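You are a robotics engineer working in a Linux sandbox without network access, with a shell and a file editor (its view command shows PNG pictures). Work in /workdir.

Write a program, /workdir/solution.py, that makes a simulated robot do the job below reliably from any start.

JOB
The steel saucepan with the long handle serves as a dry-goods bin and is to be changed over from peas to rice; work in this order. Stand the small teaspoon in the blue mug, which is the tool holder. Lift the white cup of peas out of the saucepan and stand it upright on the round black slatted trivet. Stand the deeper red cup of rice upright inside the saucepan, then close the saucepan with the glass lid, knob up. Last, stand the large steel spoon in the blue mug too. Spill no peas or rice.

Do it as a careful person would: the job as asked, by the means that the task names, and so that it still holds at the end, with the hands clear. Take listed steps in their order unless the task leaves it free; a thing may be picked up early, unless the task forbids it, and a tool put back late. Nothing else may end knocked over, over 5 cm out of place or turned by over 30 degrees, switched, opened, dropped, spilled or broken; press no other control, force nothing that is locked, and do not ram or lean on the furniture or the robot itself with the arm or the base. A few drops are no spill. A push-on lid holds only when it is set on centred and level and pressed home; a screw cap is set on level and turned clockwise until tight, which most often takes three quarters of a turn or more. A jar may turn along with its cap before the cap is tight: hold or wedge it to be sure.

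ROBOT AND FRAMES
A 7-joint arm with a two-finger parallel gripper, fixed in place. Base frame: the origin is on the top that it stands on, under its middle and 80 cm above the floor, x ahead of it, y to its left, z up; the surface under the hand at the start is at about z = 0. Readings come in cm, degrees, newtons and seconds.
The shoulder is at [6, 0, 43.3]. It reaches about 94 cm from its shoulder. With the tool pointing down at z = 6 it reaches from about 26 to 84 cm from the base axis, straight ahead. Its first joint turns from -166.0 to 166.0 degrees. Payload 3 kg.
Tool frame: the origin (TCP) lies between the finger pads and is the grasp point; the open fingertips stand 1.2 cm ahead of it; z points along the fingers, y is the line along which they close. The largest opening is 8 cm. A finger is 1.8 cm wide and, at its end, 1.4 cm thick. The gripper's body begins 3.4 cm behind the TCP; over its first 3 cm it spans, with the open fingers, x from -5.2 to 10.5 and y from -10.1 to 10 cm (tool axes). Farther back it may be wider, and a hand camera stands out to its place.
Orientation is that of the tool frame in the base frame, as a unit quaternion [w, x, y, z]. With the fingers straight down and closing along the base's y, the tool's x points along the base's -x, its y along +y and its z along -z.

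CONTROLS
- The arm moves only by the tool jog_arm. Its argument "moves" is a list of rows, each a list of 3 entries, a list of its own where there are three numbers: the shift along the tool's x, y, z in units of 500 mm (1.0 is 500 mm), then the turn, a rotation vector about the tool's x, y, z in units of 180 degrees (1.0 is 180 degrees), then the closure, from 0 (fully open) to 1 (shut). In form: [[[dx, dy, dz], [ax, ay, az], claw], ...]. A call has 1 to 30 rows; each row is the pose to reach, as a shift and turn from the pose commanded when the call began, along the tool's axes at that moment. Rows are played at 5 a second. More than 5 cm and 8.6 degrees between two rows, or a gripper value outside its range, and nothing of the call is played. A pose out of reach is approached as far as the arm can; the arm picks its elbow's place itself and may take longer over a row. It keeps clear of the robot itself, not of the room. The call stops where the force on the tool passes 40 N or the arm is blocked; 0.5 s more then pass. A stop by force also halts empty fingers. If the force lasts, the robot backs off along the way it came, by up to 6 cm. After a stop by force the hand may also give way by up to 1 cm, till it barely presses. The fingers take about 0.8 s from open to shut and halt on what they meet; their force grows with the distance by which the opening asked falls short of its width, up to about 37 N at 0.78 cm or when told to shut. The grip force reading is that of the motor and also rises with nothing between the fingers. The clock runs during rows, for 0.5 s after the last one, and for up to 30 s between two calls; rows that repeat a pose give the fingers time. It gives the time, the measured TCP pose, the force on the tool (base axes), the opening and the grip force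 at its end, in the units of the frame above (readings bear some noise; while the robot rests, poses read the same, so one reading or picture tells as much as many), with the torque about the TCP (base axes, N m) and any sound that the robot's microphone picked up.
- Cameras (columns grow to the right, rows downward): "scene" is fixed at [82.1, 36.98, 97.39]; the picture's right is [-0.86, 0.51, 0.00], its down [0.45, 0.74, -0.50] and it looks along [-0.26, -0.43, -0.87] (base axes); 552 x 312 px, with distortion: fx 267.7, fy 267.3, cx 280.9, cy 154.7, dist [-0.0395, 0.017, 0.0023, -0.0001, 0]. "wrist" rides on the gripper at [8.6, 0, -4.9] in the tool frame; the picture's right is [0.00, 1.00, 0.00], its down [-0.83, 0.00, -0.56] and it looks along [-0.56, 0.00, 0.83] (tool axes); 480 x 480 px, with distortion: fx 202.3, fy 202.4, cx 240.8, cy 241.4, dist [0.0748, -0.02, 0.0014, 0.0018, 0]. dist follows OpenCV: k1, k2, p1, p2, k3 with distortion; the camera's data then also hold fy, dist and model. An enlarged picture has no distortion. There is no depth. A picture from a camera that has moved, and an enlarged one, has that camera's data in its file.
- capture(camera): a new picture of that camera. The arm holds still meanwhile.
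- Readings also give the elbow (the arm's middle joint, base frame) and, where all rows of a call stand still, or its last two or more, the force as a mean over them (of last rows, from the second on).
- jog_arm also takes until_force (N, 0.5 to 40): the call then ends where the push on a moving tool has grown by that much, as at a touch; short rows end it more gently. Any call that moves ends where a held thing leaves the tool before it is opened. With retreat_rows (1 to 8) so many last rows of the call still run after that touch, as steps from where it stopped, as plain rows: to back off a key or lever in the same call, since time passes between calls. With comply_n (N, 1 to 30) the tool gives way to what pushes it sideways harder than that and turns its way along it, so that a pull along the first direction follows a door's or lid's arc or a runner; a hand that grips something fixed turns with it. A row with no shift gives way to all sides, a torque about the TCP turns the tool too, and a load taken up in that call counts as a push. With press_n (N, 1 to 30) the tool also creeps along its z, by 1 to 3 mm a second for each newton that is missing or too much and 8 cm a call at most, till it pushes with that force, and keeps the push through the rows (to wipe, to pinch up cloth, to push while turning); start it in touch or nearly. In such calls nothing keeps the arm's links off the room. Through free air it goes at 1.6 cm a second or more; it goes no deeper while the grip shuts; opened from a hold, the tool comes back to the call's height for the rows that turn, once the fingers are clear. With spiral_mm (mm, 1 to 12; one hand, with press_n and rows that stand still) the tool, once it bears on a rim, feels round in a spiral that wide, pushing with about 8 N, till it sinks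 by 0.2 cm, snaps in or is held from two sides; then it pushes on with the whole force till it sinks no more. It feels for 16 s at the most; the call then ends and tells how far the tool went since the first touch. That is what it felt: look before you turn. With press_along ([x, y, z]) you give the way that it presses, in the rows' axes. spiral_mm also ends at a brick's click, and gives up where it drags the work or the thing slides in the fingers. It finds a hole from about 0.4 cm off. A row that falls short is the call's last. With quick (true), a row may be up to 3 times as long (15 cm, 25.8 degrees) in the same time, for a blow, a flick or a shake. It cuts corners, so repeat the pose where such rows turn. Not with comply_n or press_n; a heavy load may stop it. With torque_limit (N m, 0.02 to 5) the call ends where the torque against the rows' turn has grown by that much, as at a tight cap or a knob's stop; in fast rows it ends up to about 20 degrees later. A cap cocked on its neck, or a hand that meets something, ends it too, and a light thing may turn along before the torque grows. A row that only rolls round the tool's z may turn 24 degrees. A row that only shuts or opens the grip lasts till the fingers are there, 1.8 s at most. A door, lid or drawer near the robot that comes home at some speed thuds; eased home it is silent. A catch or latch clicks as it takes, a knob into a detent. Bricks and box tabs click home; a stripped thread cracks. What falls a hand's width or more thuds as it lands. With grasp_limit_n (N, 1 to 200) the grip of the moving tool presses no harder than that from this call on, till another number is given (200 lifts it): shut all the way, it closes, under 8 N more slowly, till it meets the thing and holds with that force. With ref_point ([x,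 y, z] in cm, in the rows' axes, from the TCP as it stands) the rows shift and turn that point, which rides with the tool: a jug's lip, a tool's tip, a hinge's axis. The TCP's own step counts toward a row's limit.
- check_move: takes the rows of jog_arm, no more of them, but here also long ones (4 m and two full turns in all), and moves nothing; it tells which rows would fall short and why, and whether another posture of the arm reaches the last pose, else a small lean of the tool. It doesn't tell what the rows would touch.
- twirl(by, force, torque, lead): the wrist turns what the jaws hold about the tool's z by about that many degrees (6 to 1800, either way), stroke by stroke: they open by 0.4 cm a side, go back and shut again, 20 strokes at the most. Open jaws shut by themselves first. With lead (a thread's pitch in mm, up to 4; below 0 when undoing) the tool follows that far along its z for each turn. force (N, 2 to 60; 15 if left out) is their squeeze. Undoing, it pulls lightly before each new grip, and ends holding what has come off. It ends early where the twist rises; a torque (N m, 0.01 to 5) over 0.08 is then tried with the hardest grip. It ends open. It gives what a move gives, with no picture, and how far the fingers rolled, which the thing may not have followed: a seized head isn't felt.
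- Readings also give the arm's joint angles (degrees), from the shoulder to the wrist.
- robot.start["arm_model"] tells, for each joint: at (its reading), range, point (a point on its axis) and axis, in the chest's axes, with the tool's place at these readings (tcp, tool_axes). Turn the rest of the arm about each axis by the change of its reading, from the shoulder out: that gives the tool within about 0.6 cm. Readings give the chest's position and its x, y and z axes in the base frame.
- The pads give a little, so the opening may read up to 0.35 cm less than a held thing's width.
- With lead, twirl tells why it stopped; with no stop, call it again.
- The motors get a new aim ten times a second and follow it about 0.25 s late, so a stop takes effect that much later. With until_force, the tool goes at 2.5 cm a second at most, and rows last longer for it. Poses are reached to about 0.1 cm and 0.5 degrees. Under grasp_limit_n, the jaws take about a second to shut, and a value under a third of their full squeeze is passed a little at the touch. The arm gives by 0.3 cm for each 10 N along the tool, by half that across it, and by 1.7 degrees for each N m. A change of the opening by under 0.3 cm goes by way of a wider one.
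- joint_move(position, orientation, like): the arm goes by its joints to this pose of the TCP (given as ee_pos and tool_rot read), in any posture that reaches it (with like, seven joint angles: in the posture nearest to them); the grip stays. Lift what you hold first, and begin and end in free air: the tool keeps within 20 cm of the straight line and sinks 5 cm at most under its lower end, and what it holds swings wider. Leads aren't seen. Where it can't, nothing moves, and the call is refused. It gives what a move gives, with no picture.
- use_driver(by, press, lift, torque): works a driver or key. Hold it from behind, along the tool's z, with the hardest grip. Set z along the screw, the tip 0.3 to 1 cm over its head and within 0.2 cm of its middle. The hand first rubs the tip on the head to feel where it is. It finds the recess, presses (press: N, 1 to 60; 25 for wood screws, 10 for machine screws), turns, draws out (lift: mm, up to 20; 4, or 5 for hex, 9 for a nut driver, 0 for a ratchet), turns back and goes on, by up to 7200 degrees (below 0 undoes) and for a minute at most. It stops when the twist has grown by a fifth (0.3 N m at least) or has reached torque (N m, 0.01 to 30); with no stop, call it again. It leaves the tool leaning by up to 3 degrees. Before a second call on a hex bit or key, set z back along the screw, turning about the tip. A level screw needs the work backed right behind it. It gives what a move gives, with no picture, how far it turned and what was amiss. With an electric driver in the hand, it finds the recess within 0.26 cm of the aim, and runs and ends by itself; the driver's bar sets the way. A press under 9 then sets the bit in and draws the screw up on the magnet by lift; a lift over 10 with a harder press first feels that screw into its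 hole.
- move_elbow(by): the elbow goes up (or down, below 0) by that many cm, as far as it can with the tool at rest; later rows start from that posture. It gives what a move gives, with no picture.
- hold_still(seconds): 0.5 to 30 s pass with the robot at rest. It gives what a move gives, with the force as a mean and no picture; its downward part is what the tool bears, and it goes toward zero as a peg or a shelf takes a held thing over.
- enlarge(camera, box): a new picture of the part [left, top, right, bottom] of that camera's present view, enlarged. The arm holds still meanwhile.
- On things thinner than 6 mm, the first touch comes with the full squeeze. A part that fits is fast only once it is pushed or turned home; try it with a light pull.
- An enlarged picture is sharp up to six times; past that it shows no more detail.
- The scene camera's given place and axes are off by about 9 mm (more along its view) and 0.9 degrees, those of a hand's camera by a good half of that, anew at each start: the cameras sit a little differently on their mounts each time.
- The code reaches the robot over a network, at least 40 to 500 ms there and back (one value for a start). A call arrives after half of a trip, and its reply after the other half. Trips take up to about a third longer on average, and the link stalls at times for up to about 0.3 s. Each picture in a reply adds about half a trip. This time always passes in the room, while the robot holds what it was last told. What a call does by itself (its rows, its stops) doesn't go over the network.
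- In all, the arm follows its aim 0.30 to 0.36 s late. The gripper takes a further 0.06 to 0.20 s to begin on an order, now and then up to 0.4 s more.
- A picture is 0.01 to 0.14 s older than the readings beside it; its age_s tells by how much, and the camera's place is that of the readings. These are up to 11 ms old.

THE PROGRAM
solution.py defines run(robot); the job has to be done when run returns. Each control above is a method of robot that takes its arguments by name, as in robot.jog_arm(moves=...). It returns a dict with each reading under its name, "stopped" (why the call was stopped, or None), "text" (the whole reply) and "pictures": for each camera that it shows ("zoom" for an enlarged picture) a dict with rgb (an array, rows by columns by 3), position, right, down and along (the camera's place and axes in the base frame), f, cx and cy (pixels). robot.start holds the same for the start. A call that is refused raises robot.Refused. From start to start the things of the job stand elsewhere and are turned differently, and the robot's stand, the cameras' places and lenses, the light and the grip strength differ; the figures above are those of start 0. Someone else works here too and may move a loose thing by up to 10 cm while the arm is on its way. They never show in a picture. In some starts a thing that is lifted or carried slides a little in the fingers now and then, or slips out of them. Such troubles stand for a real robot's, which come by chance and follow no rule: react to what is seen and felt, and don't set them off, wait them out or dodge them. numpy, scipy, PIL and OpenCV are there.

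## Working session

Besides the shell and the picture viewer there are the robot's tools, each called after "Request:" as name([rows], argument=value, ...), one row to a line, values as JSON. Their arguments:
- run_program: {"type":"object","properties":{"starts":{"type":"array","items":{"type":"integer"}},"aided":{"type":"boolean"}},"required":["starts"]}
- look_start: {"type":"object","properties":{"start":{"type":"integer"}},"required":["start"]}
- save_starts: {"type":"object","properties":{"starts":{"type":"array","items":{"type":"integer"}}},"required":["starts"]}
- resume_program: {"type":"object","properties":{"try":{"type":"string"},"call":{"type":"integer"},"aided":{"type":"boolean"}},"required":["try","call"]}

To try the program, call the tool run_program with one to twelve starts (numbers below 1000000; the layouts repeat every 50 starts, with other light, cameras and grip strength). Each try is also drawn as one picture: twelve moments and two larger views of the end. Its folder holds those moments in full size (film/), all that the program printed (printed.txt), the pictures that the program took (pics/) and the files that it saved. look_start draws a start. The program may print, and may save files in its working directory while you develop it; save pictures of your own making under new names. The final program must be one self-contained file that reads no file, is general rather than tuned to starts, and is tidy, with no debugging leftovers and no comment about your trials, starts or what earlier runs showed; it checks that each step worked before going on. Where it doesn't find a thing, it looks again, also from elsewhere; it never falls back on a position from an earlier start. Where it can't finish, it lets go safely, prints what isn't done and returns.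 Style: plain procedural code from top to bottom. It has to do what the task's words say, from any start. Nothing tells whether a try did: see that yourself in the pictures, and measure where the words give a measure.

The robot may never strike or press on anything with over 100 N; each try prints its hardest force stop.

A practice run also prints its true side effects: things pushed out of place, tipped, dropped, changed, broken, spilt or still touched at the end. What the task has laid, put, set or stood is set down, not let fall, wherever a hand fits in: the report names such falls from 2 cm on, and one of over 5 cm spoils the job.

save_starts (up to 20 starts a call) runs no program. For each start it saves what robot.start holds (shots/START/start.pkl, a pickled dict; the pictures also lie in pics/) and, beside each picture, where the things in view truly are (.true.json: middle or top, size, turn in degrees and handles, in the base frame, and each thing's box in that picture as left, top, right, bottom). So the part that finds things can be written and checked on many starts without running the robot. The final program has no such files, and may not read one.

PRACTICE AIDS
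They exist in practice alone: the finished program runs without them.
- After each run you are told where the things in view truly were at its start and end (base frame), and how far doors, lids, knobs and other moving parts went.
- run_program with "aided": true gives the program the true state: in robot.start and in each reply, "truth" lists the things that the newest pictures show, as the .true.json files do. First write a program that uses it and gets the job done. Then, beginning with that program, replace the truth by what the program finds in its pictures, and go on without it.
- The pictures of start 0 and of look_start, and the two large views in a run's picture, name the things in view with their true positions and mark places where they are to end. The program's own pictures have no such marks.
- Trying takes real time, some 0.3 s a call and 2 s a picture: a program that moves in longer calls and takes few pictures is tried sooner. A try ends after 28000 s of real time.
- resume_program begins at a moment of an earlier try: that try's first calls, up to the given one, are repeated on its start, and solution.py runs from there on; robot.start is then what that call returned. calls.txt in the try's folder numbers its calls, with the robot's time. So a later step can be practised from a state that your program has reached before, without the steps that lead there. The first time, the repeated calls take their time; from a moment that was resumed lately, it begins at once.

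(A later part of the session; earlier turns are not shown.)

Request:
run_program(starts=[1], aided=true)

```text
start 1: the program ran to its end; ended at 345 s after 155 calls; force stops 0; side effects: none; picture: runs/029_start1/film.png
truly, at the start (base frame, cm): teaspoon middle [76.0, 4.2, 0.7], turned -95.0 degrees; mug middle [75.0, -22.8, 4.8], turned -90.0 degrees; cup of peas middle [57.0, -19.0, 4.3], turned 180.0 degrees; trivet middle [28.5, 0.3, 0.9], turned -131.0 degrees; cup of rice middle [40.6, -30.6, 4.3], turned 171.0 degrees; saucepan middle [57.0, -27.3, 4.9], turned -90.0 degrees; saucepan lid middle [90.8, 0.3, 2.9], turned 12.0 degrees; spoon middle [59.3, 4.5, 0.9], turned 143.0 degrees; aluminium pot middle [15.0, -41.5, 18.4], turned -180.0 degrees; quail egg middle [16.8, -45.9, 20.0], turned 25.0 degrees; quail egg middle [14.6, -44.5, 19.0], turned -111.0 degrees; left burner knob middle [15.0, -18.9, 5.1], turned to 0.0 degrees (shut 0.0, open 160.0); quail egg middle [12.9, -46.3, 20.3], turned -171.0 degrees; skimmer middle [6.3, -38.5, 24.2], turned 149.0 degrees; quail egg middle [12.1, -44.4, 18.3], turned 93.0 degrees; burner cap middle [15.0, -41.5, 10.8], turned 180.0 degrees
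truly, at the end (base frame, cm): teaspoon middle [61.9, -21.5, 5.8], turned 98.0 degrees; mug middle [75.0, -22.8, 4.8], turned -90.0 degrees; cup of peas middle [28.4, 0.5, 5.6], turned 151.0 degrees; trivet middle [28.5, 0.3, 0.9], turned -131.0 degrees; cup of rice middle [56.9, -19.1, 4.8], turned -162.0 degrees; saucepan middle [57.0, -27.3, 4.9], turned -90.0 degrees; saucepan lid middle [96.1, -2.3, 2.9], turned 8.0 degrees; spoon middle [59.3, 4.5, 0.9], turned 143.0 degrees; garlic bulb middle [88.0, -21.0, 4.4], turned -160.0 degrees; onion middle [108.0, -20.0, 5.7], turned -180.0 degrees; wooden board middle [98.0, -25.0, 0.9], turned -178.0 degrees; carrot middle [98.0, -31.0, 3.4], turned -172.0 degrees
truly, parts that move: left burner knob turns from 0 (shut) to 160 (open) degrees: 0 at the start, 0 to 0 on the way, 0 at the end; left pot cupboard door turns from 0 (shut) to 108 (open) degrees: 0 at the start, 0 to 0 on the way, 0 at the end; right pot cupboard door turns from 0 (shut) to 108 (open) degrees: 0 at the start, 0 to 0 on the way, 0 at the end; top counter unit drawer slides from 0 (shut) to 475 (open) mm: 0 at the start, 0 to 0 on the way, 0 at the end
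Trying again: the teaspoon slipped out of the fingers.
Trying again: the arm was held up (out of reach).
Trying again: the lid slipped out of the fingers.
Trying again: the lid slipped out of the fingers.
Trying again: the lid slipped out of the fingers.
Stopped: the hand finds no way to the lid. Not done: lid onto the saucepan, large spoon into the mug.
```

```bash
cd /workdir; cat > dev/v.sh <<'E'
#!/bin/bash
# view a log: v.sh RUN [from-regex] [lines]
f=$(ls -d /workdir/runs/$1*|head -1)/log.txt
sed -e 's/stopped in row \([0-9]*\): the force on the tool changed by as much as was asked; the commanded pose now lies on the row.s line, as far along as the tool got/TOUCH r\1/' -e "s/'grasp_limit_n': /g/; s/'until_force': /u/; s/'press_n': /p/; s/, /,/g; s/  */ /g" $f | grep -v '^[0-9]* capture$' | sed -n "/${2:-read_survey}/,\$p" | head -${3:-70} | cut -c1-${4:-200}
E
chmod +x dev/v.sh; dev/v.sh 029 read_survey 42; echo ...; dev/v.sh 029 plan_knob 60
```

```text
 * read_survey ([],[-0.3,-0.37,0.05,-0.21,0.45,0.14],[59.7,13.7,0.0,90.2]) 18.7s
 * plan_pinch [[76.5,9.8,1.2,-94.4,0.0,0.0]] 7.0s
 * plan_pinch [[76.5,9.8,1.2,-94.4,0.0,0.0]] 1.2s
18 travel<line_up [75.0,3.45,38.06] F [0.3,0.0,0.5] w 8.01 
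19 travel<line_up [76.29,8.75,38.04] F [0.2,0.0,0.9] w 8.01 
20 travel<line_up [76.65,10.03,11.18] F [-0.2,0.0,0.7] w 8.01 
 * search ('teaspoon',[75.99,3.97,0.0,265.5],0.74) 1.5s
 * plan_pinch [[76.4,9.6,1.2,-94.5,0.0,0.0]] 0.8s
23 take_spoon<stand_spoon {g200} [76.38,9.44,11.18] F [-0.5,0.2,-0.1] w 2.45 
24 lower<take_spoon {u5} [76.29,9.58,1.95] F [2.0,0.4,0.5] w 2.45 
25 touch<take_spoon {u2} [76.37,9.62,1.24] F [-0.6,-0.1,1.1] w 2.45 TOUCH r8 
26 grip<take_spoon {g1.5} [76.38,9.6,1.23] F [-0.4,-0.7,0.1] w 0.9 
27 take_spoon<stand_spoon [76.53,9.53,12.56] F [0.5,-0.9,-0.1] w 0.9 teaspoon([76.3,7.1,6.2],-94.0,64)
28 grip<take_spoon {g200} [76.53,9.54,12.56] F [0.9,0.2,-0.2] w 0.84 
 * plan_into_mug [[71.5,-19.9,14.1,163.1,34.5,-10.5]] 1.6s
30 travel<line_up [74.35,-2.35,24.99] F [-0.7,0.1,0.0] w 0.8 teaspoon([77.7,-2.5,19.1],-1.0,56)
31 travel<line_up [72.56,-14.13,25.16] F [-0.8,-1.4,0.2] w 0.01 stopped in row 18: the held thing left the tool; the commanded pose is now the measured one teaspoon([69.8,-8.1,1.3],-70.0,16)
32 back_off [72.47,-14.2,31.07] F [0.6,-0.9,-0.6] w 0.01 teaspoon([69.7,-8.0,0.7],-71.0,5)
33 back_off {g200} [72.51,-13.97,37.11] F [0.0,0.3,0.5] w 7.99 
 * plan_pinch [[76.4,9.6,1.2,-94.5,0.0,0.0]] 0.3s
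 * plan_pinch [[76.4,9.6,1.2,-94.5,0.0,0.0]] 0.4s
36 travel<line_up [74.96,-0.1,37.21] F [0.2,0.2,0.4] w 7.99 
37 travel<line_up [76.4,9.71,11.06] F [0.5,-0.1,-0.1] w 7.99 
 * search ('teaspoon',[69.66,-8.23,0.0,288.88],0.66) 1.4s
 * plan_pinch [[67.8,-2.9,1.2,-71.1,0.0,0.0]] 0.9s
40 travel<line_up [68.03,-2.96,11.47] F [-0.2,-0.4,0.7] w 7.99 
 * search ('teaspoon',[69.74,-8.23,0.0,288.56],0.74) 1.4s
 * plan_pinch [[67.9,-2.9,1.2,-71.4,0.0,0.0]] 1.0s
43 take_spoon<stand_spoon {g200} [67.95,-2.95,11.24] F [0.3,0.2,-0.7] w 2.38 
44 lower<take_spoon {u5} [67.98,-2.87,1.88] F [-0.4,0.1,-0.1] w 2.38 
45 touch<take_spoon {u2} [67.9,-2.86,1.24] F [0.5,-0.2,0.2] w 2.37 TOUCH r7 
46 grip<take_spoon {g1.5} [67.81,-2.87,1.26] F [0.8,0.4,0.6] w 0.85 teaspoon([69.6,-8.1,0.7],-71.0,2)
47 take_spoon<stand_spoon [67.86,-2.96,12.42] F [-0.4,-0.2,-0.1] w 0.85 teaspoon([69.6,-8.2,11.9],-71.0,2)
48 grip<take_spoon {g200} [67.85,-2.96,12.42] F [0.2,0.2,-0.1] w 0.85 
 * plan_into_mug [[71.5,-19.9,14.1,163.1,34.5,-10.5]] 0.6s
50 travel<line_up [69.48,-10.28,25.1] F [-0.2,-0.4,-0.8] w 0.85 teaspoon([74.3,-7.5,25.6],31.0,14)
51 travel<line_up [71.34,-18.99,25.09] F [0.2,0.7,-1.0] w 0.85 teaspoon([67.7,-16.6,21.6],147.0,34)
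52 travel<line_up [71.54,-19.85,25.14] F [-0.6,-0.7,-0.6] w 0.85 teaspoon([67.6,-18.7,21.5],164.0,36)
 * search ('mug',[74.94,-20.99,0.0,0.0],0.85) 0.0s
 * plan_into_mug [[71.5,-19.9,14.1,163.1,34.5,-10.5]] 0.6s
 * measure_hinge (False,[66.0,1.4]) 0.0s
 * plan_into_mug [[71.5,-19.9,14.1,163.1,34.5,-10.5]] 0.7s
...
 * plan_knob_grasp [[90.8,0.3,5.0,180.2,30.0,0.1]] 0.8s
 * plan_knob_grasp [[90.8,0.3,5.0,180.2,30.0,0.1]] 0.6s
113 travel<line_up [69.62,-9.53,20.07] F [0.0,-0.2,-0.9] w 7.99 
114 travel<line_up [85.8,-2.1,20.05] F [0.0,0.1,-0.3] w 7.99 
115 travel<line_up [90.94,0.33,15.05] F [0.3,-0.2,-0.4] w 7.99 
 * search ('lid',[90.77,0.27,0.0,0.0],0.71) 0.1s
 * plan_knob_grasp [[90.8,0.3,5.0,180.2,30.0,0.1]] 0.6s
118 take<close_saucepan {g200} [90.71,0.22,14.94] F [0.1,-0.5,-0.7] w 6.97 
119 lower<take {u5} [90.77,0.3,4.98] F [-1.0,-0.4,0.1] w 6.97 
120 grip<take {g200} [90.77,0.32,4.99] F [0.2,-0.6,-0.4] w 3.99 
121 take<close_saucepan [90.79,0.24,7.36] F [0.5,-1.0,0.8] w 0.0 stopped in row 5: the held thing left the tool; the commanded pose is now the measured one saucepanlid([90.8,0.5,2.9],11.0,0)
122 back_off [90.76,0.3,13.34] F [0.9,-1.2,0.1] w 0.0 
123 back_off {g200} [90.76,0.39,19.2] F [0.0,0.6,-0.9] w 7.94 
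 * plan_knob_grasp [[90.8,0.3,5.0,180.2,30.0,0.1]] 0.3s
 * plan_knob_grasp [[90.8,0.3,5.0,180.2,30.0,0.1]] 0.3s
126 travel<line_up [90.75,0.07,15.05] F [-0.2,0.1,-0.1] w 7.94 
 * search ('lid',[90.74,0.44,0.0,0.0],0.72) 0.0s
 * plan_knob_grasp [[90.7,0.4,5.0,180.3,30.0,0.2]] 0.5s
129 take<close_saucepan {g200} [90.72,0.48,15.06] F [-0.1,-0.2,0.1] w 6.99 
130 lower<take {u5} [90.72,0.52,5.07] F [-0.2,-0.3,-0.1] w 6.99 
131 grip<take {g200} [90.73,0.51,5.1] F [-0.2,-0.2,-0.3] w 4.04 
132 take<close_saucepan [90.74,0.42,7.06] F [0.6,0.9,-2.9] w 4.04 saucepanlid([90.8,0.4,4.9],11.0,0)
133 check ['plan_set_down'] would fall short: row 2,3,4,5 (row 2: joint 1,7 at its end (1 is at the shoulder); short by 11.1 cm and 1.0 degrees; another posture of the arm reaches the last pose)
134 check ['plan_set_down'] would fall short: row 2,3,4,5 (row 2: joint 1,7 at its end (1 is at the shoulder); short by 5.1 cm and 1.0 degrees; another posture of the arm reaches the last pose)
135 check ['plan_set_down'] would fall short: row 3,4,5 (row 3: joint 1,7 at its end (1 is at the shoulder); short by 5.1 cm and 4.0 degrees; another posture of the arm reaches the last pose)
136 check ['plan_set_down'] would fall short: row 4 (row 4: joint 1,7 at its end (1 is at the shoulder); short by 0.6 cm and 0.0 degrees; another posture of the arm reaches the last pose)
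 * plan_set_down [[57.0,-19.1,13.6,120.3,15.1,-25.9]] 2.3s
138 travel<line_up [88.87,-0.89,24.82] F [0.3,0.4,0.6] w 0.0 stopped in row 8: the held thing left the tool; the commanded pose is now the measured one saucepanlid([90.9,0.0,2.9],9.0,0)
139 back_off [88.9,-0.87,30.75] F [-0.6,-0.2,-0.7] w 0.0 
140 back_off {g200} [88.8,-0.74,36.73] F [-0.3,0.4,-0.2] w 8.05 
 * plan_knob_grasp [[90.7,0.4,5.0,180.3,30.0,0.2]] 0.3s
 * plan_knob_grasp [[90.7,0.4,5.0,180.3,30.0,0.2]] 0.3s
143 travel<line_up [90.62,0.25,15.07] F [-0.3,-0.1,0.0] w 8.05 
 * search ('lid',[90.82,-0.03,0.0,0.0],0.69) 0.1s
 * plan_knob_grasp [[90.8,-0.0,5.0,180.0,30.0,-0.0]] 0.4s
146 take<close_saucepan {g200} [90.92,0.04,14.99] F [0.0,-0.5,-0.2] w 6.97 
147 lower<take {u5} [90.96,-0.05,4.94] F [-0.6,0.2,0.2] w 6.97 saucepanlid([96.1,-2.3,2.9],8.0,0)
148 grip<take {g200} [90.97,-0.03,4.95] F [0.0,-0.1,-0.4] w 0.01 
149 take<close_saucepan [90.9,-0.08,6.91] F [-0.3,0.8,-0.5] w 0.01 
150 back_off [90.9,-0.06,12.89] F [-0.5,-0.4,0.5] w 0.01 
151 back_off {g200} [90.98,-0.08,18.92] F [0.5,0.3,-0.3] w 8.04 
 * plan_knob_grasp [[90.8,-0.0,5.0,180.0,30.0,-0.0]] 0.3s
 * plan_knob_grasp [[90.8,-0.0,5.0,180.0,30.0,-0.0]] 0.3s
154 travel<line_up [90.74,-0.08,15.07] F [-0.4,-0.6,-0.5] w 8.04 
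 * search ('lid',[96.04,-2.33,0.0,0.0],0.76) 0.1s
 * plan_knob_grasp None 0.0s
```

View /workdir/runs/029_start1/film.png

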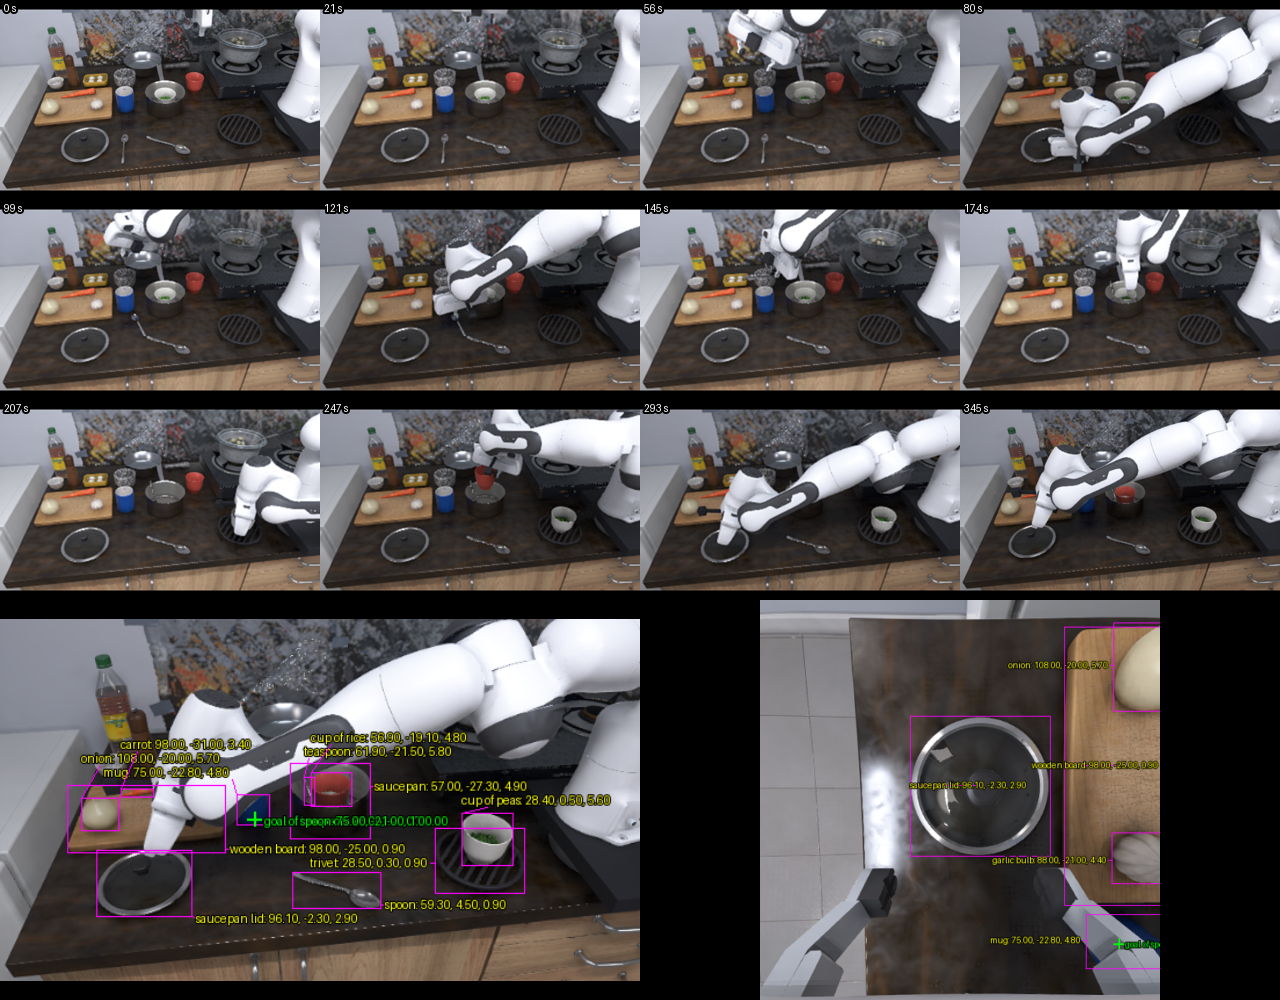

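```bash
cd /workdir && wc -l dev/parts/*
```

```text
  121 dev/parts/1_geometry.py
  153 dev/parts/2_vision.py
  175 dev/parts/3_arm.py
  147 dev/parts/4_find.py
  279 dev/parts/5_skills.py
   57 dev/parts/7_run.py
  932 total
```

```bash
cd /workdir && cat dev/parts/1_geometry.py dev/parts/2_vision.py
```

```text
"""Change a saucepan over from peas to rice.

Lengths are in cm, angles in degrees, forces in N. A tool pose is [x, y, z, yaw, lean x, lean y]: the tool points
down, is turned by the yaw (the hand camera then lies opposite to that bearing) and is swung so that its fingers
point the way of the lean. The spot of a thing is [x, y, z of its foot, yaw].
"""
from itertools import product
from types import SimpleNamespace

import cv2
import numpy as np
from scipy.optimize import least_squares
from scipy.spatial.transform import Rotation


class Trouble(Exception):
    """A step of the job could not be done."""


# ---------------------------------------------------------------- geometry

DOWN = np.diag([-1.0, 1.0, -1.0])
UP = np.array([0.0, 0.0, 1.0])


def unit(angle):
    """The level unit vector(s) of that bearing."""
    angle = np.radians(angle)
    return np.stack([np.cos(angle), np.sin(angle), np.zeros_like(angle)], -1)


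def bearing(vector):
    return np.degrees(np.arctan2(vector[..., 1], vector[..., 0]))


def span(vector):
    """The level length of the vector(s)."""
    return np.hypot(vector[..., 0], vector[..., 1])


def wrap(angle):
    return (angle + 180.0) % 360.0 - 180.0


def turning(axis, angle):
    return Rotation.from_rotvec(np.multiply(axis, angle), degrees=True).as_matrix()


def pose(place, yaw, lean=(0.0, 0.0)):
    return np.array([*place[:3], yaw, *lean[:2]], float)


def shifted(tool, shift):
    return tool + np.r_[shift, 0.0, 0.0, 0.0]


def axes(tool):
    """The tool's x, y and z axes as the columns of a matrix."""
    return turning([tool[5], -tool[4], 0.0], 1.0) @ turning(UP, tool[3]) @ DOWN


def pose_with_axes(place, frame, yaw_near):
    lean = unit(bearing(frame[:, 2])) * np.degrees(np.arccos(np.clip(-frame[2, 2], -1, 1)))
    twist = turning([lean[1], -lean[0], 0.0], -1.0) @ frame @ DOWN
    return pose(place, yaw_near + wrap(bearing(twist[:, 0]) - yaw_near), lean)


def placed(points, spots):
    """Points of a thing in the base frame, for one spot or for each of several."""
    spots = np.asarray(spots, float)[..., None, :]
    ahead, left = unit(spots[..., 3]), unit(spots[..., 3] + 90)
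    return spots[..., :3] + points[:, :1] * ahead + points[:, 1:2] * left + points[:, 2:] * UP


def ring(radius, height, count=72):
    return radius * unit(np.linspace(0, 360, count + 1)) + height * UP


def subdivided(points, parts):
    steps = np.linspace(0, len(points) - 1, parts * (len(points) - 1) + 1)
    return np.stack([np.interp(steps, np.arange(len(points)), column) for column in np.transpose(points)], -1)


# ---------------------------------------------------------------- the things of the job

SPOON_SIDE = np.array([(-9.5, 0, 0.2), (-9.4, 0.4, 0.2), (-9, 0.62, 0.2), (-7.5, 0.63, 0.15), (-6, 0.62, 0.3),
                       (-4, 0.56, 0.6), (-2, 0.47, 0.95), (0, 0.38, 1.35), (2, 0.34, 1.6), (3.3, 0.45, 1.45),
                       (4, 1.35, 1.4), (5, 1.87, 1.4), (6.2, 2.02, 1.4), (7.5, 1.8, 1.38), (8.6, 1.25, 1.35),
                       (9.3, 0.6, 1.35), (9.47, 0, 1.35)])
SPOON_EDGE = subdivided(np.vstack([SPOON_SIDE, SPOON_SIDE[-2::-1] * [1, -1, 1]]), 3)
SPOON_SCALE = {"large spoon": 1.0, "teaspoon": 0.74}
OUTLINES = {
    "pea cup": [ring(4.85, 7.4)],
    "rice cup": [ring(4.55, 8.5)],
    "mug": [ring(3.95, 9.5)],
    "saucepan": [ring(8.95, 9.2)],
    "lid": [ring(9.05, 1.0), ring(7.85, 1.0)],
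    "trivet": [ring(8.95, 1.6), ring(8.2, 1.7)],
    "large spoon": [SPOON_EDGE],
    "teaspoon": [SPOON_EDGE * SPOON_SCALE["teaspoon"]],
}
COLOUR_CHANNEL = {"rice cup": 0, "pea cup": 1, "mug": 2}

# The room that each thing takes, as upright cylinders: x, y, top, radius.
SPOON_BULK = np.array([(-8.8, 0, 0.3, 0.7), (-7, 0, 0.3, 0.7), (-5, 0, 0.5, 0.7), (-3, 0, 0.9, 0.7), (-1, 0, 1.3, 0.7),
                       (1, 0, 1.6, 0.7), (3, 0, 1.8, 0.7), (5.5, 0, 1.5, 2), (7.5, 0, 1.5, 2)])
BULK = {
    "pea cup": np.array([(0, 0, 7.5, 4.8)]),
    "rice cup": np.array([(0, 0, 8.5, 4.5)]),
    "mug": np.array([(0, 0, 9.5, 4), (0, 0, 8.6, 7.8)]),
    "saucepan": np.array([(0, 0, 9.3, 9)]),
    "lid": np.array([(0, 0, 1.4, 9), (0, 0, 2.1, 7), (0, 0, 2.7, 5.5), (0, 0, 3.1, 4), (0, 0, 5.8, 2)]),
    "trivet": np.array([(0, 0, 1.8, 9)]),
    "large spoon": SPOON_BULK,
    "teaspoon": SPOON_BULK * SPOON_SCALE["teaspoon"],
}
PAN_FLOOR, TRIVET_TOP, LID_SEAT, MUG_FLOOR = 0.5, 1.8, 8.6, 0.7
CUP_WALLS = {"pea cup": (4.5, 6.9, 8.0), "rice cup": (4.2, 7.5, 6.5)}    # radius, height and slope where it is pinched
KNOB_HEIGHT = 5.0
GRIP_WIDTHS = {"pea cup": (0.06, 1.2), "rice cup": (0.06, 1.2), "lid": (1.5, 4.6),
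               "large spoon": (0.5, 1.6), "teaspoon": (0.35, 1.3)}


# ---------------------------------------------------------------- vision

CELL = 0.25


def mounted(view, mount):
    """Set the view's camera to its given place and axes, corrected by the mount's shift and turn."""
    given = np.stack([view.given["right"], view.given["down"], view.given["along"]], 1)
    view.place = view.given["position"] + given @ mount[:3]
    view.axes = given @ turning(mount[3:], 1.0)
    return view


def read_view(picture, mount):
    """A picture with its edges (strength, at twice the angle of the normal) and its red, green and blue parts."""
    rgb = cv2.GaussianBlur(picture["rgb"].astype(np.float32), (0, 0), 0.7)
    tone = 2 * np.sqrt(rgb + 4)
    slope = cv2.Sobel(tone, -1, 1, 0) + 1j * cv2.Sobel(tone, -1, 0, 1)
    size = np.sqrt(np.mean(abs(slope) ** 2, 2)) + 1e-6
    edges = np.mean(slope ** 2, 2) / (size * (size + 6))
    others = np.maximum(np.roll(rgb, 1, 2), np.roll(rgb, 2, 2))
    colours = rgb > np.float32([1.7, 1.2, 1.4]) * others + 4
    layers = np.dstack([edges.real, edges.imag, np.ones_like(size)]).astype(np.float32)
    layers[440:] = 0    # the gripper's own body
    return mounted(SimpleNamespace(given=picture, layers=layers, colours=colours.astype(np.float32)), mount)


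def pixels(view, points):
    """Where points show in the picture, as column + i * row."""
    seen = (points - view.place) @ view.axes
    x, y = (np.clip(seen[..., k] / np.maximum(seen[..., 2], 1e-3), -1.4, 1.4) for k in (0, 1))
    lens = view.given
    k1, k2, p1, p2, k3 = lens["dist"]
    r = x * x + y * y
    swell = 1 + r * (k1 + r * (k2 + r * k3))
    return (lens["cx"] + lens["f"] * (x * swell + 2 * p1 * x * y + p2 * (r + 2 * x * x))
            + 1j * (lens["cy"] + lens["fy"] * (y * swell + 2 * p2 * x * y + p1 * (r + 2 * y * y))))


def sample(image, at):
    return cv2.remap(image, at.real.astype(np.float32), at.imag.astype(np.float32), cv2.INTER_LINEAR)


def agreement(views, curves):
    """How well curves (each: trials x points x 3) run along the pictures' edges, from -1 to 1 for each trial."""
    total = count = full = 0
    for view, curve in product(views, curves):
        at = pixels(view, curve)
        found = sample(view.layers, (at[:, 1:] + at[:, :-1]) / 2)
        normal = -np.exp(2j * np.angle(np.diff(at)))
        total = total + np.sum(found[..., 0] * normal.real + found[..., 1] * normal.imag, 1)
        count = count + np.sum(found[..., 2], 1)
        full += at.shape[1]
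    return total / np.maximum(count, 0.6 * full)


def climb(views, curves_of, start, steps, first=3):
    """The parameters near start whose curves agree best with the views, and that agreement."""
    best = np.array(start, float)
    for scale, count in ((1, first), (0.5, 2), (0.25, 2), (0.12, 2)):
        offsets = product(*[np.arange(-count, count + 1) * step * scale if step else [0] for step in steps])
        trials = best + np.array(list(offsets))
        scores = agreement(views, curves_of(trials))
        best = trials[scores.argmax()]
    return best, scores.max()


def refine(views, name, spot, first=3):
    steps = (0.2, 0.2, 0, 1.5 if name in SPOON_SCALE else 0)
    return climb(views, lambda spots: [placed(curve, spots) for curve in OUTLINES[name]], spot, steps, first)


def level_grid(centre, half, height):
    ticks = np.arange(-round(half / CELL), round(half / CELL) + 1) * CELL
    return np.stack(np.broadcast_arrays(centre[0] + ticks, centre[1] + ticks[:, None], height), -1)


def edges_from_above(views, grid):
    """The edges of all views, laid onto a level grid."""
    total = count = 0
    for view in views:
        at = pixels(view, grid)
        found = sample(view.layers, at)
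        normal = np.sqrt(found[..., 0] + 1j * found[..., 1])
        per_y, per_x = np.gradient(at)
        level = np.arctan2((normal.conj() * per_y).real, (normal.conj() * per_x).real)
        total = total + abs(normal) ** 2 * np.exp(2j * level)
        count = count + found[..., 2]
    field = total / np.maximum(count, 0.6 * len(views))
    return cv2.GaussianBlur(np.dstack([field.real, field.imag]).astype(np.float32), (0, 0), 0.7)


def colour_share(views, name, grid):
    """How much of the thing's colour the views show around each cell of the grid."""
    share = np.mean([sample(view.colours, pixels(view, grid))[..., COLOUR_CHANNEL[name]] for view in views], 0)
    return cv2.GaussianBlur(share, (0, 0), 4 / CELL)


def search(views, name, around, half, taken=()):
    """The best spot for a thing within half of a spot, and its agreement; taken lists (place, radius) to leave out."""
    curves = OUTLINES[name]
    rim = int(span(curves[0]).max() / CELL) + 2
    grid = level_grid(around, half + rim * CELL, around[2] + curves[0][:, 2].mean())
    field = edges_from_above(views, grid)
    for place, radius in taken:
        field[span(grid - place[:3]) < radius] = 0
    grid = grid[rim:-rim, rim:-rim]
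    scores, yaws = np.full(grid.shape[:2], -1, np.float32), np.zeros(grid.shape[:2])
    for yaw in range(0, 360, 4) if name in SPOON_SCALE else [0]:
        stencil = np.zeros((2 * rim + 1, 2 * rim + 1, 2), np.float32)
        for curve in curves:
            curve = placed(curve, [0, 0, 0, yaw])
            column, row = np.rint((curve[1:, :2] + curve[:-1, :2]).T / 2 / CELL).astype(int) + rim
            np.add.at(stencil, (row, column), -unit(2 * bearing(np.diff(curve, axis=0)))[:, :2] / len(curve))
        match = cv2.matchTemplate(field, stencil, cv2.TM_CCORR) / len(curves)
        yaws[match > scores] = yaw
        scores = np.maximum(scores, match)
    if name in COLOUR_CHANNEL:
        scores *= np.minimum(1, colour_share(views, name, grid - 4 * UP) / 0.1)
    fits = []
    for _ in range(4):
        cell = np.unravel_index(scores.argmax(), scores.shape)
        if scores[cell] > 0.1 or not fits:
            fits.append(refine(views, name, [*grid[cell][:2], around[2], yaws[cell]]))
        scores[span(grid - grid[cell]) < 1.5] = -1
    return max(fits, key=lambda fit: fit[1])


def calibrate(views, spots, mount, first):
    """The mount of the hand camera with which all views see the round things at the same spots."""
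    sightings = []
    for view, (index, name) in product(views, enumerate(spots)):
        spot, score = refine([view], name, spots[name], first)
        if score > 0.45:
            height = spot[2] + OUTLINES[name][0][0, 2]
            sightings.append((view, index, height, pixels(view, np.r_[spot[:2], height])))

    def misses(guess):
        for view in views:
            mounted(view, guess[:6])
        centres = guess[6:].reshape(-1, 2)
        off = np.array([pixels(view, np.r_[centres[k], height]) - at for view, k, height, at in sightings])
        return np.r_[off.real, off.imag, 0.3 * guess[:6]]

    guess = np.r_[mount, np.ravel([spot[:2] for spot in spots.values()])]
    for tolerance in (2.0, 0.5):
        guess = least_squares(misses, guess, loss="cauchy", f_scale=tolerance).x
    misses(guess)
    for spot, centre in zip(spots.values(), guess[6:].reshape(-1, 2)):
        spot[:2] = centre
    return guess[:6]
```

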